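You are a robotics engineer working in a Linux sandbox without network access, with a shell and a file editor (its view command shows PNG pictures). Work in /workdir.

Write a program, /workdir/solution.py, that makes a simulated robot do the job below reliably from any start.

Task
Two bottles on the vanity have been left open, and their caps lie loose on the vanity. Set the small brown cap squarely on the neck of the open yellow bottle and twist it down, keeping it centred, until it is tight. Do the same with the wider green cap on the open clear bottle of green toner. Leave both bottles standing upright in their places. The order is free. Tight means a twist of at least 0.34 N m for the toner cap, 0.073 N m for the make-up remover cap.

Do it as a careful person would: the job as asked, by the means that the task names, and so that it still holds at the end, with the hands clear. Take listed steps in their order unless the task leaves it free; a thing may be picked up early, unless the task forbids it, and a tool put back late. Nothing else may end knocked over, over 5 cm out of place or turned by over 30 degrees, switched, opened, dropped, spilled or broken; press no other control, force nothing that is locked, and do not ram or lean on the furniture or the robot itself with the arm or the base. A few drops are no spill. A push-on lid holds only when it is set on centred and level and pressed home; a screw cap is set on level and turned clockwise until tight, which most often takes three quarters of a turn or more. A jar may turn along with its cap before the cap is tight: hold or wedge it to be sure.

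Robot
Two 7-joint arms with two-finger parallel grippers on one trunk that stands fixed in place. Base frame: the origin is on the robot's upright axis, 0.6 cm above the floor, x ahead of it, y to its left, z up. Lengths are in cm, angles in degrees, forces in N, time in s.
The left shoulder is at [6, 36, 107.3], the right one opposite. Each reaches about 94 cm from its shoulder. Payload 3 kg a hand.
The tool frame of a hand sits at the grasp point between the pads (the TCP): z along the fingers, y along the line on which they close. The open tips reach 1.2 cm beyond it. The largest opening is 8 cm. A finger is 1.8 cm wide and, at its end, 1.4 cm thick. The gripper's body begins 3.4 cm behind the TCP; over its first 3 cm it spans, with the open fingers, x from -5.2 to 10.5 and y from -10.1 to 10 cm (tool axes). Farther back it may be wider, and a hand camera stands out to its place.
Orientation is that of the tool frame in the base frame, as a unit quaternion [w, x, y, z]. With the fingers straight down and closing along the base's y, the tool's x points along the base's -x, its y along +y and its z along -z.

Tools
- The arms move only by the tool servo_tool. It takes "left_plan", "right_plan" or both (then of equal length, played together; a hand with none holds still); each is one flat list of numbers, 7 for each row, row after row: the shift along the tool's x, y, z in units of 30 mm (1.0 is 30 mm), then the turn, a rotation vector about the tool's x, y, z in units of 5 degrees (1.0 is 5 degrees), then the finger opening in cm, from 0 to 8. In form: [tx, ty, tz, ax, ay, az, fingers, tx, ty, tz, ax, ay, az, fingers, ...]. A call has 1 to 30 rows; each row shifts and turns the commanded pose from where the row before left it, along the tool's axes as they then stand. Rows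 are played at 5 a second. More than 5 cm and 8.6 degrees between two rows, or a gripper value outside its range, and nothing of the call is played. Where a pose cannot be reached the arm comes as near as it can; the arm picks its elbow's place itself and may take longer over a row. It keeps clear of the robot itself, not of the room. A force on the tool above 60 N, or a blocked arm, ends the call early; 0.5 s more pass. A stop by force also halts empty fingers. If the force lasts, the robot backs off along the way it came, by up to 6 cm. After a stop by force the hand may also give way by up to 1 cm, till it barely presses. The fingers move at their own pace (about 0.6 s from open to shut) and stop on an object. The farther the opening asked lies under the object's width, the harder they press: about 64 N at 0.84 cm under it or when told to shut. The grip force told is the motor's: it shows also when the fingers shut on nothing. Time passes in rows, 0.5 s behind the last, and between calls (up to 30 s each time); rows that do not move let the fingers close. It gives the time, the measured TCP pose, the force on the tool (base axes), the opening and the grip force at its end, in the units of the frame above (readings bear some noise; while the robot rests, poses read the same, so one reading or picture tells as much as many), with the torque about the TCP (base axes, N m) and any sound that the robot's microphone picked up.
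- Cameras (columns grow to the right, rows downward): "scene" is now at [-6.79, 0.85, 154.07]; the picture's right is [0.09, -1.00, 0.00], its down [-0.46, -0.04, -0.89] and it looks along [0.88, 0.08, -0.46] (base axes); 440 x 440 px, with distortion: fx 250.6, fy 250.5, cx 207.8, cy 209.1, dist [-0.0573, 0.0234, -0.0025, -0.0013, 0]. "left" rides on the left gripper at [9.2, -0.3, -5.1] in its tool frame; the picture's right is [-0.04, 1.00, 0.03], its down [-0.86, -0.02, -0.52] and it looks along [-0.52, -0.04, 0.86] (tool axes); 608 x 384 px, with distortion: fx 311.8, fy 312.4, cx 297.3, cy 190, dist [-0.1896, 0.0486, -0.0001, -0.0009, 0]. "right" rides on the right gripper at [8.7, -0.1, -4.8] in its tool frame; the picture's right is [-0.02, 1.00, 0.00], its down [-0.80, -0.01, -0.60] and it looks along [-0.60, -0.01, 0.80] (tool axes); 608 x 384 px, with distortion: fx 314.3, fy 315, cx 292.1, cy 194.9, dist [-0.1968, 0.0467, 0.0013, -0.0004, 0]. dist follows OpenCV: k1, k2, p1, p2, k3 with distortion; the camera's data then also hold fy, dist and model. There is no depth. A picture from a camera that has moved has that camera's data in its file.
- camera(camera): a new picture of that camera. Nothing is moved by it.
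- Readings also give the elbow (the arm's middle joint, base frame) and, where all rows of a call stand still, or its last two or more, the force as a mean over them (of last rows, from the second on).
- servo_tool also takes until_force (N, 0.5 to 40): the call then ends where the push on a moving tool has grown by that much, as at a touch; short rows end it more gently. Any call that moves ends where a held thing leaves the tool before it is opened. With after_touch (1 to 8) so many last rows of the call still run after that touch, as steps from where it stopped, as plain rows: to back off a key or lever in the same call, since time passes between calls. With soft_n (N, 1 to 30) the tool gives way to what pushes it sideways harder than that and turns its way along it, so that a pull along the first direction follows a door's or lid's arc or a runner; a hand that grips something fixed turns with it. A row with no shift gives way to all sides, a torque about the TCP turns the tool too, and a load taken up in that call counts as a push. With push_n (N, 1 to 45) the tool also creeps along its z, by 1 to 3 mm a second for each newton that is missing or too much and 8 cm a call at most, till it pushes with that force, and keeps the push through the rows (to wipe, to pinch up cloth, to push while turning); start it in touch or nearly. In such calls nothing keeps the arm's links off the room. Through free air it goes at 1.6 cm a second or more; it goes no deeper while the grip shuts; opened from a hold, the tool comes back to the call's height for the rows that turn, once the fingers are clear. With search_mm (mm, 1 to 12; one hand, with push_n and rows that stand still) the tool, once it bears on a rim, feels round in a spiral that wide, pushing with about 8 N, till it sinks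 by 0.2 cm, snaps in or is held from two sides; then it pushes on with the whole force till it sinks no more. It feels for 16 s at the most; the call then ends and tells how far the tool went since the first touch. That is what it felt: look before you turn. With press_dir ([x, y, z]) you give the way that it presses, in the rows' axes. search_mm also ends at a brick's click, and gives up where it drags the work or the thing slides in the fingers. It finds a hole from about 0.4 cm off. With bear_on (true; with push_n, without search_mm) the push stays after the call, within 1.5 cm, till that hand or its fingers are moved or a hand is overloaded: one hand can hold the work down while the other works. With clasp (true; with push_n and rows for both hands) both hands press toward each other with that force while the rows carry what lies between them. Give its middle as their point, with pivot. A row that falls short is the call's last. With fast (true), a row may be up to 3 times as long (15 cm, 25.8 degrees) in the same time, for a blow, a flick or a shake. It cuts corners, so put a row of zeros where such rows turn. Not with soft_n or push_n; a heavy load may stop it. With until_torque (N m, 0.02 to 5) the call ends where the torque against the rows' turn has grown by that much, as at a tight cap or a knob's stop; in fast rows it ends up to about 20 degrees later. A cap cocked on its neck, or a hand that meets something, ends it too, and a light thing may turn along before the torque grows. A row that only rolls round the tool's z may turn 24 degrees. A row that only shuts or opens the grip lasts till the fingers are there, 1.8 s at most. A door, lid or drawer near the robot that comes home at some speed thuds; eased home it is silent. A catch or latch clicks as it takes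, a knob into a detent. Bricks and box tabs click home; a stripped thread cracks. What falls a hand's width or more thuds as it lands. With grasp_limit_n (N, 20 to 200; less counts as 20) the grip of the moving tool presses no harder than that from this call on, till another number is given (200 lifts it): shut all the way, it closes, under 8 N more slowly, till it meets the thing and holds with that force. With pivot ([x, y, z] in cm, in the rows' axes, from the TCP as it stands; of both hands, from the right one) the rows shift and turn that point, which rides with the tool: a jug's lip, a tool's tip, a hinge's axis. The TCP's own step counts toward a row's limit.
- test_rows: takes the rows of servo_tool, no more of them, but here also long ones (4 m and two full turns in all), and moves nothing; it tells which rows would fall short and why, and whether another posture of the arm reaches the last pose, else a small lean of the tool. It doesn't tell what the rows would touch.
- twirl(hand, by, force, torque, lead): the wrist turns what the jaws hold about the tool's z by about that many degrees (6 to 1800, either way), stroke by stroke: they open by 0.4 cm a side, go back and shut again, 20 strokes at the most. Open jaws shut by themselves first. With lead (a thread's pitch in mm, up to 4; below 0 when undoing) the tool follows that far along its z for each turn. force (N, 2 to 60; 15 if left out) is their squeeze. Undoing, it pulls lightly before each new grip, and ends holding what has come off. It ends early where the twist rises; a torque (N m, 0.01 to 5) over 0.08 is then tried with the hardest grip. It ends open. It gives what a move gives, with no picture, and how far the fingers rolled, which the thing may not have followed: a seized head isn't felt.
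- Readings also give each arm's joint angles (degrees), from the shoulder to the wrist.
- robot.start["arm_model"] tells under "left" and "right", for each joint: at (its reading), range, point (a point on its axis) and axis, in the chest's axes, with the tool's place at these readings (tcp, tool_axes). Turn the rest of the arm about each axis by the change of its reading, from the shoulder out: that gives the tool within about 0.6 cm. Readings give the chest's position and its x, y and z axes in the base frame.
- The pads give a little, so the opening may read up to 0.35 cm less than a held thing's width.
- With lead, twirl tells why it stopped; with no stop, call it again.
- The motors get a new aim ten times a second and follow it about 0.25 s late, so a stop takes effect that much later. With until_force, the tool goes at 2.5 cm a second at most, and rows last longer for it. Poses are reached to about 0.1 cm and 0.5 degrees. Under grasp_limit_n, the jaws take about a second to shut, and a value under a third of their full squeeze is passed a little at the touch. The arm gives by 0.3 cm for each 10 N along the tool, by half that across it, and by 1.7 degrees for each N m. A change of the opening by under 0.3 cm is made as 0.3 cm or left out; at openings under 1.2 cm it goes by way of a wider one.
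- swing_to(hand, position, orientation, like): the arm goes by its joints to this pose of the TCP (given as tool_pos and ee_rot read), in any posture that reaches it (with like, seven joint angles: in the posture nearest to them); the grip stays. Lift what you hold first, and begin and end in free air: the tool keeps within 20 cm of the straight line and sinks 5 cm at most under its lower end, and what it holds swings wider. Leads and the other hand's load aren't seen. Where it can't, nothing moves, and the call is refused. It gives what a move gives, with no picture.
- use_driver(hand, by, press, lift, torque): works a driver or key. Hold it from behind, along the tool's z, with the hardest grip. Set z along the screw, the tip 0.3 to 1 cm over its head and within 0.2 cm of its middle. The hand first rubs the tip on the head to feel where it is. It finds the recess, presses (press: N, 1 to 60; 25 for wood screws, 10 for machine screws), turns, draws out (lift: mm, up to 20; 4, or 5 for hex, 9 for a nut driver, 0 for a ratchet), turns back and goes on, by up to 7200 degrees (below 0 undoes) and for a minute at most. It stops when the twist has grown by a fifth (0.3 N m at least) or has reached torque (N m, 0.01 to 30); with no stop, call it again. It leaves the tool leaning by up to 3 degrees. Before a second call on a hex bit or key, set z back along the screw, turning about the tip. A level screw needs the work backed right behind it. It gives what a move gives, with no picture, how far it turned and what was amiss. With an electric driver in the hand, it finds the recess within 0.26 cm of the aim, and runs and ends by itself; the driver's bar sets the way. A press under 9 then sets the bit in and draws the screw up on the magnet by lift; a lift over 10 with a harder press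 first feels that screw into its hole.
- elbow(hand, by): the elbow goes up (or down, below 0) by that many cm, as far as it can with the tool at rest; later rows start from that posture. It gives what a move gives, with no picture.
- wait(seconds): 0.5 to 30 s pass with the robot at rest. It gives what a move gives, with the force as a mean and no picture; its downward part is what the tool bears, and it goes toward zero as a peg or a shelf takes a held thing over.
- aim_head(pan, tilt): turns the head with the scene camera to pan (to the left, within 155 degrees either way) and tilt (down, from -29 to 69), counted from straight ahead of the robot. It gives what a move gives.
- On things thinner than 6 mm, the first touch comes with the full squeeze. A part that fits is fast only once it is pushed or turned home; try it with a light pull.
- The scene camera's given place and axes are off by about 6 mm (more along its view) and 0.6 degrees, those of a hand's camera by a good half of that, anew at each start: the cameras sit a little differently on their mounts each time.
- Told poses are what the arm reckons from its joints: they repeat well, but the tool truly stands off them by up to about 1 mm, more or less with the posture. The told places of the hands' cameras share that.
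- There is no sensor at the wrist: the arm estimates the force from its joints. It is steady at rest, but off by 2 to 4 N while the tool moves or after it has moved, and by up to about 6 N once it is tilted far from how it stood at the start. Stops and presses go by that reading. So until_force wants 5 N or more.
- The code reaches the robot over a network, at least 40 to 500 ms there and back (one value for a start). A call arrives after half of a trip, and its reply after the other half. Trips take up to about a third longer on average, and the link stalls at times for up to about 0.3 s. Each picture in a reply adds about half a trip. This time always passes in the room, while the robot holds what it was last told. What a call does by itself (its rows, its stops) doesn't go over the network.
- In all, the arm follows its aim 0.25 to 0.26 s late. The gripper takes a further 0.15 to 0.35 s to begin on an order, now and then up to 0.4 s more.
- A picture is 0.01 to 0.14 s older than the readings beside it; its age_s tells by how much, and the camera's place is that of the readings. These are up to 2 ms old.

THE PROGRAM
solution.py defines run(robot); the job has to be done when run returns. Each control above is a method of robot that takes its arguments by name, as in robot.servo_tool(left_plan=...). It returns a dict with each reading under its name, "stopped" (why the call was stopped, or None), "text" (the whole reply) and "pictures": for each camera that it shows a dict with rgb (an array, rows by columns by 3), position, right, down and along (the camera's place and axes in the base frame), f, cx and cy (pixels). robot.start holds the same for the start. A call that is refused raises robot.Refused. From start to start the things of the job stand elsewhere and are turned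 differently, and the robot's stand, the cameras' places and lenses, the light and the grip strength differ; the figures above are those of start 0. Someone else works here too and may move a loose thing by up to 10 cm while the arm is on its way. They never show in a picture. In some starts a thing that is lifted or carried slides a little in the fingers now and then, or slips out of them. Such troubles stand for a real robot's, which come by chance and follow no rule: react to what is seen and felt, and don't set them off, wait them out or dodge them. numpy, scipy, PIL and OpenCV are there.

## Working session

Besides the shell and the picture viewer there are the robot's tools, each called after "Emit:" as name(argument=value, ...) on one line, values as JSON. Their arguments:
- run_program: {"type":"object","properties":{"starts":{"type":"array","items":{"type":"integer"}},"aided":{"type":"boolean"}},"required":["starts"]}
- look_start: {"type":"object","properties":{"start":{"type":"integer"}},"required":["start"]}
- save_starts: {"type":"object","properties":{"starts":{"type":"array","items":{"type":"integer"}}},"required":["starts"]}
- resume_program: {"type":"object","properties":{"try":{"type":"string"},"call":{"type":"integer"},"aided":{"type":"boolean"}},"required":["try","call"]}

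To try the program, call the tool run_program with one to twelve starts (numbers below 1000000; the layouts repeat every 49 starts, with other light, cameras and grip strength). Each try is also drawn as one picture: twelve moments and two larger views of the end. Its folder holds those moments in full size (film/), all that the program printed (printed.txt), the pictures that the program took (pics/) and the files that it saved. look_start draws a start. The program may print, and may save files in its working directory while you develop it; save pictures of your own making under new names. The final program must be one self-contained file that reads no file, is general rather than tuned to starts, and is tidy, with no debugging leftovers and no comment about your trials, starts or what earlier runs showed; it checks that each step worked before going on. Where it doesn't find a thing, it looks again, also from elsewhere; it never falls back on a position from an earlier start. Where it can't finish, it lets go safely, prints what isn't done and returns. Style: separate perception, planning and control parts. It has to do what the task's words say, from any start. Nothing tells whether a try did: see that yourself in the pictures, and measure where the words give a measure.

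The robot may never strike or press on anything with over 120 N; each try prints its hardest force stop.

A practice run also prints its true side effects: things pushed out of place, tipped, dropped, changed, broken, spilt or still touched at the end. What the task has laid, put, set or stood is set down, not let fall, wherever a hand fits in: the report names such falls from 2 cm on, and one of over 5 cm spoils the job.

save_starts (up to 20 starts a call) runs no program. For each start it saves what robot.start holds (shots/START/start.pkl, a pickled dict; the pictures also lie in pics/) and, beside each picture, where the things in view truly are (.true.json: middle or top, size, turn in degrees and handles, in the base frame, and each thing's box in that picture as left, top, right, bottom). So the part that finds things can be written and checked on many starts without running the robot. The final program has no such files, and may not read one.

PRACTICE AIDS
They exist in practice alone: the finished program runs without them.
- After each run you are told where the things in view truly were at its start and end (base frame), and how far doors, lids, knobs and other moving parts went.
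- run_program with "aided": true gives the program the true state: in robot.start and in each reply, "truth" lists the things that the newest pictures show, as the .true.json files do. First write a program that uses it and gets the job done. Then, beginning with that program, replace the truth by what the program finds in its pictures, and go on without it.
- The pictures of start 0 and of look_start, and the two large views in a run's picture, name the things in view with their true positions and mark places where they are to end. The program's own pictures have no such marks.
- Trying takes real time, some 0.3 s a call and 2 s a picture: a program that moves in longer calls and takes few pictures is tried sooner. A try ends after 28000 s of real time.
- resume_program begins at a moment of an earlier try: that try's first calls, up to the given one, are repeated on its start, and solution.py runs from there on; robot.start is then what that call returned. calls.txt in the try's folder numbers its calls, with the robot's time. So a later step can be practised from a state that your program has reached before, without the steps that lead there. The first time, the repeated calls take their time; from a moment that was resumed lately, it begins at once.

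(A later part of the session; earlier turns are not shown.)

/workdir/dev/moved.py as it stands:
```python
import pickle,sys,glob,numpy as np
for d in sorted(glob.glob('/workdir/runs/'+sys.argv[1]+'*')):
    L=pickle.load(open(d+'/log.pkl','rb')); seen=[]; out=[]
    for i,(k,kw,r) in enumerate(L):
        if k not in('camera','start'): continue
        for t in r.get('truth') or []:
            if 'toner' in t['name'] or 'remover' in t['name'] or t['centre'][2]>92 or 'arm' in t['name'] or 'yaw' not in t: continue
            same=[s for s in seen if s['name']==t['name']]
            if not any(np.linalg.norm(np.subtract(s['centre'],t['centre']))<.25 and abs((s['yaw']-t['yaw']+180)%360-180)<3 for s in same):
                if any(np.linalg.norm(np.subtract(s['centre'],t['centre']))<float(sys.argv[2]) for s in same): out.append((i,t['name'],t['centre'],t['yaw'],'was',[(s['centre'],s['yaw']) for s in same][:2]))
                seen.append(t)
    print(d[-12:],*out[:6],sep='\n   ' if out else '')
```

Emit:
run_program(starts=[1,2,4,5,6,7,8,9,10,11,84,62], aided=true)

```text
start 1: the program ran to its end; ended at 322 s after 200 calls; force stops 0; side effects: none; picture: runs/016_start1/film.png
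truly, at the start (base frame, cm): make-up remover bottle middle [76.3, 15.0, 93.1], turned -35.0 degrees; toner bottle middle [65.9, 14.4, 93.9], turned 7.0 degrees; make-up remover cap middle [62.1, -6.6, 86.7], turned -90.0 degrees; toner cap middle [56.6, 4.1, 86.8], turned -86.0 degrees; eye pencil middle [68.9, -1.8, 85.9], turned -8.0 degrees; tweezers arm middle [66.7, 2.7, 86.0], turned to -0.0 degrees (shut 0.0, open 5.0); tweezers middle [66.5, 3.1, 86.0], turned -154.0 degrees; tweezers arm middle [67.7, 6.1, 86.0], turned to -0.0 degrees (shut 0.0, open 5.0); tweezers middle [67.5, 6.5, 86.0], turned -156.0 degrees; lipstick cap middle [90.7, -5.4, 117.8], turned -120.0 degrees; emery board middle [89.4, 9.5, 115.2], turned 91.0 degrees; mascara middle [91.3, -7.5, 118.6], turned -90.0 degrees; lipstick cap middle [91.2, -3.4, 117.8], turned -120.0 degrees; lipstick cap middle [90.9, -1.2, 117.8], turned -120.0 degrees; lipstick middle [90.9, -1.2, 116.1], turned -120.0 degrees
truly, at the end (base frame, cm): make-up remover bottle middle [76.2, 15.0, 93.1], turned -35.0 degrees; toner bottle middle [65.4, 14.3, 93.9], turned 8.0 degrees; make-up remover cap middle [62.1, -6.6, 86.7], turned -90.0 degrees; emery board middle [89.4, 9.5, 115.2], turned 91.0 degrees; toner cap middle [56.6, 4.1, 86.8], turned -86.0 degrees; tweezers middle [67.5, 6.5, 86.0], turned -156.0 degrees; tweezers arm middle [67.7, 6.1, 86.0], turned to -0.0 degrees (shut 0.0, open 5.0); tail comb middle [74.3, -9.3, 85.7], turned 179.0 degrees; mascara middle [91.3, -7.5, 118.6], turned -90.0 degrees
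truly, parts that move: tweezers arm turns from 0 (shut) to 5 (open) degrees: -0 at the start, -0 to -0 on the way, -0 at the end; tweezers arm turns from 0 (shut) to 5 (open) degrees: -0 at the start, -0 to -0 on the way, -0 at the end; tweezers arm turns from 0 (shut) to 5 (open) degrees: -0 at the start, -0 to -0 on the way, -0 at the end; blush compact lid turns from 0 (shut) to 125 (open) degrees: -0 at the start, -0 to -0 on the way, -0 at the end; organiser small upper drawer slides from 0 (shut) to 105 (open) mm: 0 at the start, 0 to 0 on the way, 0 at the end; blush compact lid turns from 0 (shut) to 125 (open) degrees: -0 at the start, -0 to -0 on the way, -0 at the end; blush compact lid turns from 0 (shut) to 125 (open) degrees: -0 at the start, -0 to -0 on the way, -0 at the end; organiser wide upper drawer slides from 0 (shut) to 105 (open) mm: 0 at the start, 0 to 0 on the way, 0 at the end
Not done: the green cap is not tight on the toner bottle; the brown cap is not tight on the yellow bottle

start 2: the program ran to its end; ended at 316 s after 220 calls; force stops 0; side effects: none; picture: runs/016_start2/film.png
truly, at the start (base frame, cm): make-up remover bottle middle [85.0, 5.4, 93.3], turned 167.0 degrees; toner bottle middle [73.5, 6.4, 94.1], turned 80.0 degrees; make-up remover cap middle [64.0, -14.1, 86.9], turned -91.0 degrees; toner cap middle [58.1, -5.0, 86.9], turned -86.0 degrees; eye pencil middle [70.9, -9.2, 86.1], turned -9.0 degrees; tweezers arm middle [68.8, -4.9, 86.1], turned to -0.0 degrees (shut 0.0, open 5.0); tweezers middle [68.6, -4.5, 86.1], turned -155.0 degrees; lipstick cap middle [92.8, -13.3, 118.2], turned -121.0 degrees; mascara middle [93.3, -15.4, 119.0], turned -91.0 degrees; tweezers arm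 middle [69.8, -1.7, 86.1], turned to -0.0 degrees (shut 0.0, open 5.0); tweezers middle [69.6, -1.2, 86.1], turned -157.0 degrees; lipstick cap middle [93.3, -11.2, 118.2], turned -121.0 degrees; lipstick cap middle [93.0, -9.0, 118.2], turned -121.0 degrees; emery board middle [91.6, 1.6, 115.5], turned 91.0 degrees; powder brush middle [77.4, -12.2, 87.1], turned 5.0 degrees; tail comb middle [76.2, -16.4, 85.9], turned 178.0 degrees
truly, at the end (base frame, cm): make-up remover bottle middle [85.0, 5.2, 93.3], turned 167.0 degrees; toner bottle middle [73.3, 6.5, 94.1], turned 74.0 degrees; make-up remover cap middle [64.0, -14.1, 86.9], turned -91.0 degrees; tail comb middle [76.2, -16.4, 85.9], turned 178.0 degrees
truly, parts that move: tweezers arm turns from 0 (shut) to 5 (open) degrees: -0 at the start, -0 to -0 on the way, -0 at the end; tweezers arm turns from 0 (shut) to 5 (open) degrees: -0 at the start, -0 to -0 on the way, -0 at the end; blush compact lid turns from 0 (shut) to 125 (open) degrees: -0 at the start, -0 to -0 on the way, -0 at the end; organiser small upper drawer slides from 0 (shut) to 105 (open) mm: 0.1 at the start, 0.1 to 0.1 on the way, 0.1 at the end; blush compact lid turns from 0 (shut) to 125 (open) degrees: -0 at the start, -0 to -0 on the way, -0 at the end; blush compact lid turns from 0 (shut) to 125 (open) degrees: -0 at the start, -0 to -0 on the way, -0 at the end; organiser wide upper drawer slides from 0 (shut) to 105 (open) mm: 0.2 at the start, 0.2 to 0.2 on the way, 0.2 at the end; tweezers arm turns from 0 (shut) to 5 (open) degrees: -0 at the start, -0 to -0 on the way, -0 at the end
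Not done: the green cap is not tight on the toner bottle; the brown cap is not tight on the yellow bottle

start 4: the program ran to its end; ended at 259 s after 171 calls; force stops 0; side effects: none; picture: runs/016_start4/film.png
truly, at the start (base frame, cm): make-up remover bottle middle [82.1, 8.2, 93.9], turned 172.0 degrees; toner bottle middle [74.3, 10.9, 94.7], turned 123.0 degrees; make-up remover cap middle [69.1, -9.0, 87.5], turned -88.0 degrees; toner cap middle [62.5, 1.8, 87.5], turned -90.0 degrees
truly, at the end (base frame, cm): make-up remover bottle middle [82.0, 8.1, 93.9], turned 171.0 degrees; toner bottle middle [74.1, 11.2, 94.7], turned 124.0 degrees; make-up remover cap middle [69.1, -9.0, 87.5], turned -88.0 degrees; tail comb middle [81.2, -11.1, 86.5], turned -179.0 degrees; toner cap middle [62.5, 1.8, 87.5], turned -90.0 degrees
truly, parts that move: tweezers arm turns from 0 (shut) to 5 (open) degrees: -0 at the start, -0 to -0 on the way, -0 at the end; tweezers arm turns from 0 (shut) to 5 (open) degrees: -0 at the start, -0 to -0 on the way, -0 at the end; tweezers arm turns from 0 (shut) to 5 (open) degrees: -0 at the start, -0 to -0 on the way, -0 at the end; organiser small upper drawer slides from 0 (shut) to 105 (open) mm: 0 at the start, 0 to 0 on the way, 0 at the end; blush compact lid turns from 0 (shut) to 125 (open) degrees: -0 at the start, -0 to -0 on the way, -0 at the end; blush compact lid turns from 0 (shut) to 125 (open) degrees: -0 at the start, -0 to -0 on the way, -0 at the end; organiser wide upper drawer slides from 0 (shut) to 105 (open) mm: 0 at the start, 0 to 0 on the way, 0 at the end; right sink stopper slides from 0 (shut) to 14 (open) mm: 14 at the start, 14 to 14 on the way, 14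 at the end
Not done: the green cap is not tight on the toner bottle; the brown cap is not tight on the yellow bottle

start 5: the program ran to its end; ended at 591 s after 458 calls; force stops 0; side effects: toner was pushed out of place; eye remover was pushed out of place; picture: runs/016_start5/film.png
truly, at the start (base frame, cm): make-up remover bottle middle [85.0, 3.1, 93.6], turned 43.0 degrees; toner bottle middle [77.6, 6.3, 94.4], turned -114.0 degrees; make-up remover cap middle [67.0, -13.8, 87.2], turned -92.0 degrees; emery board middle [95.1, 1.5, 117.1], turned 89.0 degrees; toner cap middle [61.6, -2.9, 87.2], turned -93.0 degrees; tweezers middle [72.6, -1.1, 86.4], turned -158.0 degrees; tweezers arm middle [72.8, -1.5, 86.4], turned to -0.0 degrees (shut 0.0, open 5.0); blush compact lid middle [96.9, -0.2, 106.9], turned to -0.0 degrees (shut 0.0, open 125.0); tweezers middle [71.5, -4.3, 86.4], turned -156.0 degrees; eye pencil middle [73.8, -8.9, 86.4], turned -10.0 degrees; blush compact middle [96.9, -0.2, 106.1], turned -96.0 degrees; mascara middle [99.6, 2.4, 110.4], turned -2.0 degrees; tweezers arm middle [71.7, -4.7, 86.4], turned to -0.0 degrees (shut 0.0, open 5.0); blush compact lid middle [96.9, -0.2, 105.3], turned to -0.0 degrees (shut 0.0, open 125.0); blush compact middle [96.9, -0.2, 104.5], turned -92.0 degrees; lip gloss middle [97.3, -2.8, 119.9], turned -92.0 degrees
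truly, at the end (base frame, cm): make-up remover bottle middle [62.6, 5.9, 93.3], turned 48.0 degrees; toner bottle middle [61.9, -25.2, 94.1], turned -115.0 degrees; make-up remover cap middle [67.0, -13.8, 87.2], turned -92.0 degrees; tail comb middle [79.1, -16.2, 86.2], turned 177.0 degrees
truly, parts that move: tweezers arm turns from 0 (shut) to 5 (open) degrees: -0 at the start, -0 to -0 on the way, -0 at the end; blush compact lid turns from 0 (shut) to 125 (open) degrees: -0 at the start, -0 to -0 on the way, -0 at the end; tweezers arm turns from 0 (shut) to 5 (open) degrees: -0 at the start, -0 to -0 on the way, -0 at the end; blush compact lid turns from 0 (shut) to 125 (open) degrees: -0 at the start, -0 to -0 on the way, -0 at the end; blush compact lid turns from 0 (shut) to 125 (open) degrees: -0 at the start, -0 to -0 on the way, -0 at the end; organiser small upper drawer slides from 0 (shut) to 110 (open) mm: 0 at the start, 0 to 0 on the way, 0 at the end; organiser wide upper drawer slides from 0 (shut) to 110 (open) mm: 0 at the start, 0 to 0 on the way, 0 at the end; eyeshadow quad lid turns from 0 (shut) to 125 (open) degrees: -0 at the start, -0 to -0 on the way, -0 at the end
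return home: the yellow bottle could not be brought to its spot
return home: the other bottle is in the way of the toner bottle
return home: the other bottle is in the way of the toner bottle
Not done: the green cap is not tight on the toner bottle; the toner bottle is not back in its place; the brown cap is not tight on the yellow bottle; the yellow bottle is not back in its place

start 6: the program ran to its end; ended at 588 s after 334 calls; force stops 0; side effects: none; picture: runs/016_start6/film.png
truly, at the start (base frame, cm): make-up remover bottle middle [81.8, 4.0, 93.3], turned 146.0 degrees; toner bottle middle [70.6, 4.2, 94.1], turned 158.0 degrees; mascara middle [94.8, -19.4, 120.3], turned -96.0 degrees; lipstick cap middle [94.4, -17.2, 119.5], turned -126.0 degrees; lipstick middle [94.4, -17.2, 117.8], turned -126.0 degrees; lipstick cap middle [95.1, -15.3, 119.5], turned -127.0 degrees; lipstick cap middle [95.0, -13.1, 119.5], turned -126.0 degrees; lipstick middle [95.1, -15.3, 117.8], turned -127.0 degrees; lipstick middle [95.0, -13.1, 117.8], turned -126.0 degrees; eye cream tube middle [95.5, -9.3, 119.1], turned -109.0 degrees; lash serum bottle middle [98.2, -17.8, 120.3], turned -126.0 degrees; lip mask box middle [98.3, -19.9, 118.5], turned -96.0 degrees; foundation box middle [98.9, -14.1, 121.3], turned -104.0 degrees; lip gloss middle [96.3, -6.9, 119.6], turned -96.0 degrees; lip gloss middle [96.9, -19.6, 110.2], turned -6.0 degrees; mascara middle [97.2, -17.4, 110.3], turned -6.0 degrees
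truly, at the end (base frame, cm): make-up remover bottle middle [81.4, 4.0, 93.3], turned 154.0 degrees; toner bottle middle [70.6, 4.2, 94.1], turned 159.0 degrees; toner cap middle [70.6, 4.2, 101.4], turned 40.0 degrees; make-up remover cap middle [81.4, 4.0, 100.8], turned 44.0 degrees; tail comb middle [76.9, -19.0, 85.9], turned 173.0 degrees
truly, parts that move: tweezers arm turns from 0 (shut) to 5 (open) degrees: -0 at the start, -0 to -0 on the way, -0 at the end; tweezers arm turns from 0 (shut) to 5 (open) degrees: -0 at the start, -0 to -0 on the way, -0 at the end; tweezers arm turns from 0 (shut) to 5 (open) degrees: -0 at the start, -0 to -0 on the way, -0 at the end; blush compact lid turns from 0 (shut) to 125 (open) degrees: -0 at the start, -0 to -0 on the way, -0 at the end; organiser small upper drawer slides from 0 (shut) to 111 (open) mm: 0.9 at the start, 0.9 to 0.9 on the way, 0.9 at the end; blush compact lid turns from 0 (shut) to 125 (open) degrees: -0 at the start, -0 to -0 on the way, -0 at the end; blush compact lid turns from 0 (shut) to 125 (open) degrees: -0 at the start, -0 to -0 on the way, -0 at the end; right sink stopper slides from 0 (shut) to 14 (open) mm: 14 at the start, 14 to 14 on the way, 14 at the end
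close bottle: the right hand did not arrive (stopped in row 5 (right hand): the held thing left the tool; the commanded pose is now the measured one)
Both caps are tight and both bottles are back.

start 7: the program ran to its end; ended at 784 s after 362 calls; force stops 0; side effects: toner/cap was dropped, not set down; picture: runs/016_start7/film.png
truly, at the start (base frame, cm): make-up remover bottle middle [79.7, 7.3, 94.5], turned -5.0 degrees; toner bottle middle [71.8, 11.2, 95.3], turned -53.0 degrees; mascara middle [90.4, -11.7, 119.7], turned -92.0 degrees; lipstick cap middle [89.9, -9.5, 118.9], turned -122.0 degrees; lipstick middle [89.9, -9.5, 117.2], turned -122.0 degrees; lipstick cap middle [90.5, -7.5, 118.9], turned -122.0 degrees; lipstick middle [90.5, -7.5, 117.2], turned -122.0 degrees; emery board middle [88.9, 5.2, 116.2], turned 89.0 degrees; lipstick cap middle [90.2, -5.4, 118.9], turned -122.0 degrees; lipstick middle [90.2, -5.4, 117.2], turned -122.0 degrees; make-up remover cap middle [60.6, -9.9, 88.1], turned -92.0 degrees; lip mask box middle [94.2, -11.8, 117.6], turned -92.0 degrees; lash serum bottle middle [93.9, -9.9, 119.7], turned -122.0 degrees; lash serum cap middle [93.9, -9.9, 126.0], turned -122.0 degrees; lip gloss middle [92.7, -10.9, 110.0], turned -2.0 degrees; mascara middle [92.8, -8.8, 109.9], turned -2.0 degrees
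truly, at the end (base frame, cm): make-up remover bottle middle [79.7, 7.4, 94.5], turned -9.0 degrees; toner bottle middle [71.8, 11.3, 95.3], turned -48.0 degrees; make-up remover cap middle [79.7, 7.4, 102.0], turned 76.0 degrees; tail comb middle [72.4, -13.0, 87.1], turned 177.0 degrees; eye pencil middle [67.0, -5.2, 87.4], turned -10.0 degrees; emery board middle [88.9, 5.2, 116.2], turned 89.0 degrees; tweezers middle [65.7, 3.2, 87.4], turned -158.0 degrees; mascara middle [90.4, -11.7, 119.7], turned -92.0 degrees
truly, parts that move: tweezers arm turns from 0 (shut) to 5 (open) degrees: -0 at the start, -0 to -0 on the way, -0 at the end; tweezers arm turns from 0 (shut) to 5 (open) degrees: -0 at the start, -0 to -0 on the way, -0 at the end; blush compact lid turns from 0 (shut) to 125 (open) degrees: -0 at the start, -0 to -0 on the way, -0 at the end; blush compact lid turns from 0 (shut) to 125 (open) degrees: -0 at the start, -0 to -0 on the way, -0 at the end; organiser wide upper drawer slides from 0 (shut) to 104 (open) mm: 0.7 at the start, 0.7 to 0.7 on the way, 0.7 at the end; blush compact lid turns from 0 (shut) to 125 (open) degrees: -0 at the start, -0 to -0 on the way, -0 at the end; powder compact lid turns from 0 (shut) to 125 (open) degrees: -0 at the start, -0 to -0 on the way, -0 at the end; tweezers arm turns from 0 (shut) to 5 (open) degrees: -0 at the start, -0 to -0 on the way, -0 at the end
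close bottle: the green cap does not run down its thread
Not done: the green cap is not tight on the toner bottle

start 8: the program ran to its end; ended at 726 s after 383 calls; force stops 0; side effects: none; picture: runs/016_start8/film.png
truly, at the start (base frame, cm): make-up remover bottle middle [78.6, 14.3, 93.1], turned -88.0 degrees; toner bottle middle [68.1, 15.1, 93.9], turned -164.0 degrees; lipstick cap middle [88.9, -4.1, 118.6], turned -118.0 degrees; mascara middle [89.6, -6.2, 119.4], turned -88.0 degrees; lipstick middle [88.9, -4.1, 116.9], turned -118.0 degrees; lipstick cap middle [89.3, -1.9, 118.6], turned -118.0 degrees; lipstick middle [89.3, -1.9, 116.9], turned -118.0 degrees; lipstick cap middle [89.0, 0.3, 118.6], turned -118.0 degrees; lipstick middle [89.0, 0.3, 116.9], turned -118.0 degrees; eye cream tube middle [88.8, 4.3, 118.0], turned -100.0 degrees; lash serum bottle middle [93.0, -4.0, 119.3], turned -118.0 degrees; lip gloss middle [92.0, -5.4, 109.4], turned 2.0 degrees; false lashes box middle [89.1, -1.9, 104.8], turned -88.0 degrees; mascara middle [91.9, -3.2, 109.4], turned 2.0 degrees; lash serum cap middle [93.0, -4.0, 125.6], turned -118.0 degrees; make-up remover cap middle [60.4, -6.5, 86.7], turned -88.0 degrees
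truly, at the end (base frame, cm): make-up remover bottle middle [78.9, 14.1, 93.1], turned -87.0 degrees; toner bottle middle [68.1, 15.2, 93.9], turned 174.0 degrees; toner cap middle [67.7, 15.6, 101.7], turned -115.0 degrees; make-up remover cap middle [78.9, 14.1, 100.5], turned 46.0 degrees; emery board middle [86.9, 11.0, 115.9], turned 93.0 degrees; mascara middle [91.3, 12.3, 109.4], turned 2.0 degrees; tweezers middle [65.3, 6.7, 85.9], turned -154.0 degrees; lip gloss middle [92.0, 11.5, 118.7], turned -88.0 degrees; blush compact lid middle [88.8, 9.4, 105.9], turned to -0.0 degrees (shut 0.0, open 125.0); tweezers arm middle [65.5, 6.3, 85.9], turned to -0.0 degrees (shut 0.0, open 5.0); blush compact middle [88.8, 9.4, 105.1], turned -92.0 degrees; lip gloss middle [89.4, 7.0, 118.7], turned -88.0 degrees; blush compact lid middle [88.8, 9.4, 104.3], turned to -0.0 degrees (shut 0.0, open 125.0); blush compact middle [88.8, 9.4, 103.6], turned -88.0 degrees; mascara middle [91.4, 10.0, 109.4], turned 2.0 degrees; eye pencil middle [94.3, 12.9, 121.0], turned -88.0 degrees
truly, parts that move: tweezers arm turns from 0 (shut) to 5 (open) degrees: -0 at the start, -0 to -0 on the way, -0 at the end; tweezers arm turns from 0 (shut) to 5 (open) degrees: -0 at the start, -0 to -0 on the way, -0 at the end; tweezers arm turns from 0 (shut) to 5 (open) degrees: -0 at the start, -0 to -0 on the way, -0 at the end; blush compact lid turns from 0 (shut) to 125 (open) degrees: -0 at the start, -0 to -0 on the way, -0 at the end; organiser small upper drawer slides from 0 (shut) to 108 (open) mm: 0 at the start, 0 to 0 on the way, 0 at the end; blush compact lid turns from 0 (shut) to 125 (open) degrees: -0 at the start, -0 to -0 on the way, -0 at the end; blush compact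 lid turns from 0 (shut) to 125 (open) degrees: -0 at the start, -0 to -0 on the way, -0 at the end; organiser wide upper drawer slides from 0 (shut) to 108 (open) mm: 0 at the start, 0 to 0 on the way, -0 at the end
close bottle: the twisting was cut short (the grip shut on nothing)
close bottle: the green cap was not found
Not done: the green cap is not tight on the toner bottle

start 9: the program ran to its end; ended at 558 s after 279 calls; force stops 0; side effects: toner/cap on the floor; picture: runs/016_start9/film.png
truly, at the start (base frame, cm): make-up remover bottle middle [83.9, 11.0, 94.3], turned 23.0 degrees; toner bottle middle [71.7, 15.0, 95.1], turned -6.0 degrees; make-up remover cap middle [64.0, -6.6, 87.9], turned -89.0 degrees; toner cap middle [58.1, 2.7, 88.0], turned -88.0 degrees; eye pencil middle [70.5, -1.5, 87.1], turned -7.0 degrees; tweezers arm middle [68.1, 2.7, 87.1], turned to -0.0 degrees (shut 0.0, open 5.0); tweezers middle [67.9, 3.1, 87.1], turned -153.0 degrees; tweezers arm middle [69.0, 6.1, 87.1], turned to -0.0 degrees (shut 0.0, open 5.0); tweezers middle [68.8, 6.5, 87.1], turned -155.0 degrees; eye cream tube middle [93.1, 3.3, 118.6], turned -101.0 degrees; powder brush middle [77.2, -4.3, 88.2], turned 7.0 degrees; emery board middle [91.3, 10.0, 116.3], turned 93.0 degrees; lip gloss middle [93.7, 5.9, 119.1], turned -89.0 degrees
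truly, at the end (base frame, cm): make-up remover bottle middle [83.9, 11.0, 94.3], turned 23.0 degrees; toner bottle middle [71.6, 15.0, 95.1], turned -7.0 degrees; make-up remover cap middle [83.9, 11.0, 101.7], turned -5.0 degrees; tweezers middle [68.8, 6.5, 87.1], turned -155.0 degrees; emery board middle [91.3, 10.0, 116.3], turned 93.0 degrees; tweezers arm middle [69.0, 6.1, 87.1], turned to -0.0 degrees (shut 0.0, open 5.0); tail comb middle [76.2, -8.7, 86.9], turned 180.0 degrees; mascara middle [93.6, -7.1, 119.8], turned -89.0 degrees
truly, parts that move: tweezers arm turns from 0 (shut) to 5 (open) degrees: -0 at the start, -0 to -0 on the way, -0 at the end; tweezers arm turns from 0 (shut) to 5 (open) degrees: -0 at the start, -0 to -0 on the way, -0 at the end; blush compact lid turns from 0 (shut) to 125 (open) degrees: -0 at the start, -0 to -0 on the way, -0 at the end; tweezers arm turns from 0 (shut) to 5 (open) degrees: -0 at the start, -0 to -0 on the way, -0 at the end; organiser small upper drawer slides from 0 (shut) to 105 (open) mm: 0.3 at the start, 0.3 to 0.3 on the way, 0.3 at the end; blush compact lid turns from 0 (shut) to 125 (open) degrees: -0 at the start, -0 to -0 on the way, -0 at the end; blush compact lid turns from 0 (shut) to 125 (open) degrees: -0 at the start, -0 to -0 on the way, -0 at the end; organiser wide upper drawer slides from 0 (shut) to 105 (open) mm: 0.1 at the start, 0.1 to 0.1 on the way, 0.1 at the end
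close bottle: the green cap does not run down its thread
Not done: the green cap is not tight on the toner bottle

start 10: the program ran to its end; ended at 496 s after 277 calls; force stops 0; side effects: none; picture: runs/016_start10/film.png
truly, at the start (base frame, cm): make-up remover bottle middle [79.6, 9.1, 94.5], turned -137.0 degrees; toner bottle middle [68.2, 10.9, 95.3], turned 110.0 degrees; mascara middle [93.8, -12.4, 120.7], turned -90.0 degrees; lipstick cap middle [93.2, -10.3, 119.9], turned -119.0 degrees; lipstick middle [93.2, -10.3, 118.2], turned -119.0 degrees; lipstick cap middle [93.7, -8.2, 119.9], turned -120.0 degrees; lipstick middle [93.7, -8.2, 118.2], turned -120.0 degrees; lipstick cap middle [93.4, -5.9, 119.9], turned -120.0 degrees; lipstick middle [93.4, -5.9, 118.2], turned -120.0 degrees; make-up remover cap middle [64.1, -11.6, 88.1], turned -90.0 degrees; lash serum cap middle [97.3, -10.4, 126.9], turned -120.0 degrees; toner cap middle [58.2, -2.2, 88.1], turned -95.0 degrees; lip mask box middle [97.6, -12.5, 118.7], turned -90.0 degrees; lash serum bottle middle [97.3, -10.4, 120.6], turned -120.0 degrees; eye cream tube middle [93.4, -1.9, 119.5], turned -102.0 degrees; lip gloss middle [96.2, -11.8, 110.7], turned 0.0 degrees
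truly, at the end (base frame, cm): make-up remover bottle middle [79.6, 9.0, 94.5], turned -137.0 degrees; toner bottle middle [68.1, 11.0, 95.3], turned 107.0 degrees; toner cap middle [68.1, 11.0, 102.5], turned 38.0 degrees; make-up remover cap middle [79.6, 9.0, 101.9], turned 67.0 degrees; tail comb middle [76.1, -14.3, 87.1], turned 179.0 degrees
truly, parts that move: tweezers arm turns from 0 (shut) to 5 (open) degrees: -0 at the start, -0 to -0 on the way, -0 at the end; tweezers arm turns from 0 (shut) to 5 (open) degrees: -0 at the start, -0 to -0 on the way, -0 at the end; tweezers arm turns from 0 (shut) to 5 (open) degrees: -0 at the start, -0 to -0 on the way, -0 at the end; organiser small upper drawer slides from 0 (shut) to 107 (open) mm: 0.4 at the start, 0.4 to 0.4 on the way, 0.4 at the end; blush compact lid turns from 0 (shut) to 125 (open) degrees: -0 at the start, -0 to -0 on the way, -0 at the end; blush compact lid turns from 0 (shut) to 125 (open) degrees: -0 at the start, -0 to -0 on the way, -0 at the end; eyeshadow palette lid turns from 0 (shut) to 125 (open) degrees: -0 at the start, -0 to -0 on the way, -0 at the end; organiser third drawer slides from 0 (shut) to 107 (open) mm: 0.3 at the start, 0.3 to 0.3 on the way, 0.3 at the end
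Both caps are tight and both bottles are back.

start 11: the program ran to its end; ended at 511 s after 284 calls; force stops 0; side effects: none; picture: runs/016_start11/film.png
truly, at the start (base frame, cm): make-up remover bottle middle [78.1, 12.5, 93.4], turned 97.0 degrees; toner bottle middle [65.5, 13.7, 94.2], turned 3.0 degrees; toner cap middle [56.9, 3.3, 87.0], turned -90.0 degrees; make-up remover cap middle [62.5, -5.4, 87.0], turned -89.0 degrees; mascara middle [91.6, -6.1, 119.7], turned -89.0 degrees; lipstick cap middle [91.0, -4.0, 118.9], turned -119.0 degrees; tweezers middle [67.7, 7.9, 86.2], turned -155.0 degrees; lipstick middle [91.0, -4.0, 117.2], turned -119.0 degrees; tweezers arm middle [67.9, 7.5, 86.2], turned to -0.0 degrees (shut 0.0, open 5.0); lipstick cap middle [91.5, -1.8, 118.9], turned -119.0 degrees; emery board middle [89.3, 11.7, 116.4], turned 93.0 degrees; tweezers middle [66.8, 4.4, 86.2], turned -153.0 degrees; lipstick cap middle [91.1, 0.5, 118.9], turned -119.0 degrees; tweezers arm middle [67.0, 4.0, 86.2], turned to -0.0 degrees (shut 0.0, open 5.0); eye pencil middle [69.3, -0.4, 86.2], turned -7.0 degrees
truly, at the end (base frame, cm): make-up remover bottle middle [78.1, 12.5, 93.4], turned 97.0 degrees; toner bottle middle [64.9, 13.5, 94.2], turned 6.0 degrees; toner cap middle [64.9, 13.5, 101.4], turned 49.0 degrees; make-up remover cap middle [78.1, 12.5, 100.8], turned 59.0 degrees; emery board middle [89.3, 11.7, 116.4], turned 93.0 degrees; tweezers middle [67.7, 7.9, 86.2], turned -155.0 degrees; tweezers arm middle [67.9, 7.5, 86.2], turned to -0.0 degrees (shut 0.0, open 5.0); tail comb middle [74.9, -7.9, 86.0], turned 180.0 degrees; tweezers middle [66.8, 4.4, 86.2], turned -153.0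 degrees
truly, parts that move: tweezers arm turns from 0 (shut) to 5 (open) degrees: -0 at the start, -0 to -0 on the way, -0 at the end; tweezers arm turns from 0 (shut) to 5 (open) degrees: -0 at the start, -0 to -0 on the way, -0 at the end; tweezers arm turns from 0 (shut) to 5 (open) degrees: -0 at the start, -0 to -0 on the way, -0 at the end; blush compact lid turns from 0 (shut) to 125 (open) degrees: -0 at the start, -0 to -0 on the way, -0 at the end; organiser small upper drawer slides from 0 (shut) to 108 (open) mm: 0.1 at the start, 0.1 to 0.1 on the way, 0.1 at the end; blush compact lid turns from 0 (shut) to 125 (open) degrees: -0 at the start, -0 to -0 on the way, -0 at the end; blush compact lid turns from 0 (shut) to 125 (open) degrees: -0 at the start, -0 to -0 on the way, -0 at the end; right sink stopper slides from 0 (shut) to 14 (open) mm: 14 at the start, 14 to 14 on the way, 14 at the end
Both caps are tight and both bottles are back.

start 84: the program ran to its end; ended at 567 s after 327 calls; force stops 0; side effects: none; picture: runs/016_start84/film.png
truly, at the start (base frame, cm): make-up remover bottle middle [79.6, -1.0, 93.0], turned 36.0 degrees; toner bottle middle [69.9, -1.2, 93.8], turned 50.0 degrees; emery board middle [90.6, -6.8, 115.4], turned 86.0 degrees; make-up remover cap middle [60.9, -20.0, 86.6], turned -97.0 degrees; toner cap middle [55.7, -10.2, 86.7], turned -98.0 degrees; lip gloss middle [92.5, -11.2, 118.2], turned -94.0 degrees; lip gloss middle [95.7, -7.0, 118.2], turned -96.0 degrees; eye cream tube middle [91.7, -13.6, 117.6], turned -107.0 degrees; eye pencil middle [98.2, -6.1, 120.2], turned -96.0 degrees; setting mist cap middle [96.2, -10.6, 125.0], turned -121.0 degrees; eye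 pencil middle [67.5, -15.8, 85.9], turned -15.0 degrees; blush compact lid middle [92.2, -8.9, 105.4], turned to -0.0 degrees (shut 0.0, open 125.0); setting mist bottle middle [96.2, -10.6, 118.8], turned -121.0 degrees; mascara middle [94.6, -8.9, 109.0], turned -7.0 degrees; blush compact middle [92.2, -8.9, 104.6], turned -100.0 degrees; tweezers arm middle [65.7, -11.1, 85.9], turned to -0.0 degrees (shut 0.0, open 5.0)
truly, at the end (base frame, cm): make-up remover bottle middle [79.7, -1.1, 93.0], turned 31.0 degrees; toner bottle middle [70.1, -0.7, 93.8], turned 46.0 degrees; toner cap middle [70.1, -0.7, 101.1], turned 24.0 degrees; tail comb middle [72.4, -23.9, 85.6], turned 172.0 degrees; eye pencil middle [67.5, -15.8, 85.9], turned -15.0 degrees
truly, parts that move: blush compact lid turns from 0 (shut) to 125 (open) degrees: -0 at the start, -0 to -0 on the way, -0 at the end; tweezers arm turns from 0 (shut) to 5 (open) degrees: -0 at the start, -0 to -0 on the way, -0 at the end; tweezers arm turns from 0 (shut) to 5 (open) degrees: -0 at the start, -0 to -0 on the way, -0 at the end; tweezers arm turns from 0 (shut) to 5 (open) degrees: -0 at the start, -0 to -0 on the way, -0 at the end; blush compact lid turns from 0 (shut) to 125 (open) degrees: -0 at the start, -0 to -0 on the way, -0 at the end; blush compact lid turns from 0 (shut) to 125 (open) degrees: -0 at the start, -0 to -0 on the way, -0 at the end; organiser wide upper drawer slides from 0 (shut) to 106 (open) mm: 1.1 at the start, 1.1 to 1.1 on the way, 1.1 at the end; right sink stopper slides from 0 (shut) to 14 (open) mm: 14 at the start, 14 to 14 on the way, 14 at the end
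close bottle: the right hand did not arrive (stopped in row 4 (right hand): the held thing left the tool; the commanded pose is now the measured one)
close bottle: the right hand did not arrive (stopped in row 5 (right hand): the held thing left the tool; the commanded pose is now the measured one)
Both caps are tight and both bottles are back.

start 62: the program ran to its end; ended at 482 s after 262 calls; force stops 0; side effects: none; picture: runs/016_start62/film.png
truly, at the start (base frame, cm): make-up remover bottle middle [75.5, 3.2, 93.0], turned 138.0 degrees; toner bottle middle [62.4, 3.2, 93.8], turned 95.0 degrees; emery board middle [87.3, -1.6, 115.1], turned 90.0 degrees; lip gloss middle [92.5, -1.5, 117.8], turned -93.0 degrees; mascara middle [91.8, -1.2, 108.6], turned -3.0 degrees; blush compact lid middle [89.2, -3.6, 105.5], turned to -0.0 degrees (shut 0.0, open 125.0); blush compact middle [89.3, -3.6, 104.7], turned -97.0 degrees; lip gloss middle [89.4, -5.9, 117.8], turned -93.0 degrees; blush compact lid middle [89.2, -3.6, 103.9], turned to -0.0 degrees (shut 0.0, open 125.0); eye pencil middle [94.9, -0.4, 120.5], turned -93.0 degrees; mascara middle [91.7, -3.4, 108.6], turned -3.0 degrees; blush compact middle [89.3, -3.6, 103.0], turned -93.0 degrees; lip pencil middle [94.8, -1.9, 118.8], turned -93.0 degrees; eye cream tube middle [88.6, -8.5, 117.2], turned -105.0 degrees; organiser wide upper drawer middle [92.3, -4.5, 108.6], slid to 0.02 (shut 0.0, open 10.5); lip gloss middle [91.6, -5.5, 108.6], turned -3.0 degrees
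truly, at the end (base frame, cm): make-up remover bottle middle [75.4, 3.1, 93.0], turned 137.0 degrees; toner bottle middle [62.5, 3.2, 93.8], turned 97.0 degrees; toner cap middle [62.5, 3.2, 101.0], turned 42.0 degrees; make-up remover cap middle [75.4, 3.1, 100.4], turned 53.0 degrees; tail comb middle [71.1, -19.3, 85.6], turned 176.0 degrees
truly, parts that move: blush compact lid turns from 0 (shut) to 125 (open) degrees: -0 at the start, -0 to -0 on the way, -0 at the end; blush compact lid turns from 0 (shut) to 125 (open) degrees: -0 at the start, -0 to -0 on the way, -0 at the end; organiser wide upper drawer slides from 0 (shut) to 105 (open) mm: 0.2 at the start, 0.2 to 0.2 on the way, 0.2 at the end; tweezers arm turns from 0 (shut) to 5 (open) degrees: -0 at the start, -0 to -0 on the way, -0 at the end; tweezers arm turns from 0 (shut) to 5 (open) degrees: -0 at the start, -0 to -0 on the way, -0 at the end; tweezers arm turns from 0 (shut) to 5 (open) degrees: -0 at the start, -0 to -0 on the way, -0 at the end; blush compact lid turns from 0 (shut) to 125 (open) degrees: -0 at the start, -0 to -0 on the way, -0 at the end; right sink stopper slides from 0 (shut) to 14 (open) mm: 14 at the start, 14 to 14 on the way, 14 at the end
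Both caps are tight and both bottles are back.
```

```bash
cd /workdir/dev; python3 moved.py 016 2.2 | cut -c1-200; for s in 1 4; do echo == $s; grep -E "bring/carry|TRUE (toner|make-up remover) bottle" ../runs/016_start$s/trace.txt | sed "s/{'until_force': 7}//; s/the force on the tool changed.*//; s/make-up remover//" | cut -c1-100 | head -34; done
```

```text
s/016_start1
/016_start10
/016_start11
s/016_start2
s/016_start4
s/016_start5
s/016_start6
/016_start62
s/016_start7
s/016_start8
/016_start84
s/016_start9
== 1
     TRUE  bottle [76.3, 15.0, 93.1] -35.0 0
     TRUE toner bottle [65.9, 14.4, 93.9] 7.0 0
37 59.1 bring/carry L [65.88 14.24 97.09] F [-0.9  0.4  4.5] g 4.17   
38 60.8 bring/carry L [63.86 14.15 97.07] F [ 2.6 -2.9  4.5] g 4.17   
39 64.0 bring/carry L [57.8  14.19 96.82] F [-0.4 -0.4  0.9] g 4.2   
40 65.3 bring/carry L [57.91 12.99 97.01] F [-2.2 -0.2  0. ] g 4.2   
     TRUE toner bottle [57.9, 13.2, 93.9] 8.0 1
     TRUE toner bottle [58.1, 13.3, 93.7] 8.0 1
64 92.6 bring/carry L [57.93 13.12 97.29] F [ 2.1  0.1 -3.1] g 4.17   
65 94.9 bring/carry L [ 57.91  13.06 101.1 ] F [-1.5 -0.7 -2.1] g 4.17   
66 100.0 bring/carry L [ 57.84   2.14 101.33] F [ 0.1  0.5 -1. ] g 4.17   
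67 105.2 bring/carry L [ 57.77  -8.8  101.66] F [-1.9  1.1 -1.3] g 4.17   
68 110.1 bring/carry L [ 57.75 -19.2  101.86] F [ 1.2 -0.7  0.5] g 4.17   
     TRUE toner bottle [57.7, -18.9, 98.7] 7.0 0
     TRUE toner bottle [57.6, -18.8, 93.7] 7.0 0
95 153.9 bring/carry L [76.29 14.98 95.73] F [ 0.  -1.3  2.8] g 4.23   
96 155.6 bring/carry L [74.37 14.89 95.73] F [ 2.2 -1.5  4.6] g 4.23   
97 159.8 bring/carry L [65.88 14.86 95.74] F [-0.5 -0.5  6.4] g 4.23   
98 163.7 bring/carry L [57.85 14.98 95.5 ] F [ 4.1 -2.9  2.7] g 4.23   
99 165.2 bring/carry L [57.88 12.98 95.5 ] F [-0.7  0.7 -0.9] g 4.23   
     TRUE  bottle [57.8, 13.1, 92.9] -43.0 0
123 191.8 bring/carry L [57.85 13.04 95.5 ] F [-1.8 -0.9 -2.8] g 4.2   
124 193.4 bring/carry L [57.82 15.01 95.6 ] F [-1.  -1.1 -1.1] g 4.2   
125 194.3 bring/carry L [57.81 14.99 95.66] F [-0.4 -0.7 -1.8] g 4.2   
126 196.1 bring/carry L [59.46 14.91 95.6 ] F [-2.5  0.1  0.5] g 4.2   STOP 
127 197.6 bring/carry L [57.89 14.92 95.56] F [-0.9 -1.1 -0.5] g 4.2   
     TRUE  bottle [57.9, 14.9, 93.0] -42.0 0
152 225.8 bring/carry L [57.92 14.95 95.56] F [-2.1  0.5 -2.1] g 4.2   
153 226.7 bring/carry L [57.92 14.95 95.6 ] F [-2.   0.6 -1.8] g 4.2   
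154 230.9 bring/carry L [66.31 15.06 95.72] F [-1.3  0.1 -2.3] g 4.2   
155 234.8 bring/carry L [74.27 15.1  95.64] F [-2.7  0.7 -2. ] g 4.2   
156 236.5 bring/carry L [76.25 14.95 95.66] F [-3.2  0.2  0. ] g 4.2   
     TRUE  bottle [76.2, 15.0, 93.1] -35.0 0
182 275.4 bring/carry L [ 57.58 -18.85 101.05] F [-2.5  1.8 -2.5] g 4.17   
== 4
     TRUE  bottle [82.1, 8.2, 93.9] 172.0 0
     TRUE toner bottle [74.3, 10.9, 94.7] 123.0 0
37 52.0 bring/carry L [74.1  11.07 97.83] F [ 2.7 -0.6 -1.9] g 4.19   
38 53.3 bring/carry L [72.15 10.91 97.83] F [ 2.7 -0.1 -0.1] g 4.19   
39 57.9 bring/carry L [62.3  10.34 97.88] F [ 2.   2.  -4.4] g 4.19   
40 59.0 bring/carry L [62.26 11.49 98.18] F [ 0.2 -2.6 -5.3] g 4.19   
     TRUE toner bottle [62.3, 11.4, 95.0] 123.0 1
     TRUE toner bottle [62.4, 11.5, 94.4] 123.0 0
64 82.8 bring/carry L [ 62.21  11.61 101.71] F [ 2.1  0.  -6.6] g 4.21   
65 87.8 bring/carry L [ 62.94   0.76 102.14] F [ 0.5  1.7 -6. ] g 4.21   
66 92.8 bring/carry L [ 63.57 -10.1  102.47] F [ 0.4  0.5 -5.1] g 4.2   
67 97.5 bring/carry L [ 64.38 -20.46 102.8 ] F [ 1.9  0.7 -4.6] g 4.2   
     TRUE toner bottle [64.5, -20.6, 99.8] 123.0 1
     TRUE toner bottle [64.5, -20.3, 94.4] 123.0 0
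94 136.1 bring/carry L [81.98  8.14 96.53] F [ 1.3 -0.6 -0.4] g 4.21   
95 138.0 bring/carry L [79.82 10.01 96.5 ] F [ 2.3 -1.5  1.8] g 4.21   
96 142.1 bring/carry L [70.87  9.55 96.59] F [ 2.4  0.9 -3.3] g 4.21   
97 146.1 bring/carry L [62.41  9.17 96.82] F [ 3.6  0.  -5.4] g 4.21   
98 147.6 bring/carry L [62.22 11.52 97.07] F [ 1.4 -1.2 -6. ] g 4.21   
     TRUE  bottle [62.2, 11.5, 94.4] 162.0 0
     TRUE  bottle [62.3, 11.6, 93.6] 162.0 0
122 170.6 bring/carry L [62.1  11.55 96.27] F [ 1.1  0.  -5.7] g 4.21   
123 172.2 bring/carry L [62.19  9.17 96.49] F [ 1.8  2.1 -5.1] g 4.21   
124 172.9 bring/carry L [62.31  9.08 96.43] F [ 0.9  0.6 -5.3] g 4.21   
125 177.1 bring/carry L [71.07  9.52 96.69] F [-0.7  1.1 -5.4] g 4.21   
126 181.2 bring/carry L [79.85  9.99 96.95] F [ 0.4  0.5 -4.6] g 4.21   
127 183.0 bring/carry L [81.99  8.1  97.07] F [ 1.2  1.7 -4.7] g 4.21   
     TRUE  bottle [82.0, 8.1, 94.5] 171.0 1
     TRUE  bottle [82.0, 8.1, 93.9] 171.0 0
153 215.8 bring/carry L [ 64.44 -20.5  101.73] F [ 2.7  0.8 -7.3] g 4.19   
154 220.6 bring/carry L [ 63.94  -9.9  101.93] F [ 1.2 -1.3 -5.2] g 4.19   
155 225.4 bring/carry L [ 63.34   0.6  102.25] F [ 2.2 -1.3 -5.6] g 4.19   
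156 229.9 bring/carry L [ 62.82  10.69 102.48] F [ 1.4 -2.3 -3.8] g 4.19   
157 230.9 bring/carry L [ 62.82  10.37 103.16] F [ 1.2  0.4 -6.8] g 4.19   
```

```bash
cd /workdir/dev; for s in 6 84; do echo == $s; grep -B3 -A5 "PRINT close" ../runs/016_start$s/trace.txt | grep -v PRINT | sed "s/close_bottle.//" | cut -c1-125; done; python3 sum.py 016 | grep -A8 -E "start(10|11|62|84) " | cut -c1-190
```

```text
== 6
81 118.5 pick_cap R [60.41 -5.72 87.17] F [ 0.2 -0.1  0.4] g 5.4   
83 121.5 pick_cap R [60.4  -5.73 87.16] F [-0.5  0.3  0. ] g 3.95 {'grasp_limit_n': 25}  
84 123.1 R [60.42 -5.7  93.7 ] F [ 0.9  0.1 -0.3] g 3.14   STOP the held thing left the tool; the commanded pose is now the 
86 125.5 put_cap_down R [60.41 -5.69 93.72] F [ 0.5 -0.4  0.1] g 5.45   
87 128.6 locate/look_from R [ 60.48  -5.67 110.65] F [-0.3 -1.  -0.8] g 5.45   
88 130.5 locate/look_from R [ 63.22 -12.26 112.68] F [-0.3  0.4 -0.1] g 5.45   
     TRUE toner cap [61.1, -5.7, 87.0] -97.0 0
91 134.4 locate/look_from R [ 64.52  -8.43 112.64] F [-0.9 -1.4 -0.3] g 5.45   
== 84
82 116.5 pick_cap R [ 55.63 -10.16  86.78] F [-0.3  1.2 -0.6] g 5.38   
84 119.6 pick_cap R [ 55.63 -10.16  86.78] F [-0.2  1.  -0.5] g 3.94 {'grasp_limit_n': 25}  
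85 121.0 seat_cap R [ 55.67 -10.24  92.29] F [0.7 0.9 0.8] g 2.65   STOP the held thing left the tool; the commanded pose is 
87 123.5 put_cap_down R [ 55.71 -10.27  92.32] F [1.2 2.4 1.6] g 5.42   
88 126.5 locate/look_from R [ 55.6  -10.27 110.32] F [0.2 0.2 0.5] g 5.42   
89 128.1 locate/look_from R [ 58.3  -15.79 112.26] F [0.5 0.  0.8] g 5.42   
     TRUE toner cap [55.1, -10.0, 86.7] -96.0 0
92 131.8 locate/look_from R [ 59.78 -11.82 112.28] F [0.3 0.  0.2] g 5.42   
--
115 158.1 pick_cap R [55.11 -9.96 86.82] F [ 0.9  0.2 -0.3] g 5.42   
117 161.3 pick_cap R [55.12 -9.95 86.83] F [ 0.8  0.1 -0.4] g 3.94 {'grasp_limit_n': 25}  
118 162.6 seat_cap R [55.11 -9.96 92.66] F [1.  0.5 0.6] g 2.96   STOP the held thing left the tool; the commanded pose is no
120 164.9 put_cap_down R [55.09 -9.94 92.64] F [0.7 0.1 0. ] g 5.34   
121 168.0 locate/look_from R [ 55.01 -10.01 110.38] F [-0.7  0.1  1.1] g 5.34   
122 169.6 locate/look_from R [ 58.33 -15.74 112.26] F [0.3 1.4 1.3] g 5.34   
     TRUE toner cap [55.8, -10.4, 86.7] -107.0 0
125 173.2 locate/look_from R [ 59.6  -11.87 112.33] F [1.4 0.8 0. ] g 5.34   
016_start10 ['277', '496.1']  t e0.15 s0.72 g e0.09 s0.89 y e0.17 s0.73 b e0.10 s0.91 rim 0.3/0.07 0.25/0.10 -0.05/0.08 0.07/0.07 roll [276.0, 277.0]
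       207 340.8 close_bottle/seat_cap g 2.44 {'push_n': 8, 'search_mm': 4} {'the right tool went since the 
016_start11 ['284', '511.0']  t e0.27 s0.67 g e0.14 s0.91 y e0.10 s0.69 b e0.16 s0.78 rim 0.15/0.09 0.17/0.12 -0.1/0.02 0.0/0.09 roll [261.0, 272.0]
016_start62 ['262', '481.9']  t e0.24 s0.72 g e0.13 s0.95 y e0.31 s0.77 b e0.17 s0.80 rim -0.03/0.06 -0.05/0.09 0.02/0.08 0.02/0.09 roll [271.0, 277.0]
016_start84 ['327', '566.8']  t e0.22 s0.78 g e0.16 s0.86 y e0.14 s0.62 b e0.11 s0.88 rim 0.3/0.03 0.4/0.08 0.0/0.04 0.02/0.04 roll [287.0, 277.0]
       85 121.0 close_bottle/seat_cap g 2.65   STOP the held thing left the tool; the commanded pose is now
       118 162.6 close_bottle/seat_cap g 2.96   STOP the held thing left the tool; the commanded pose is now
```

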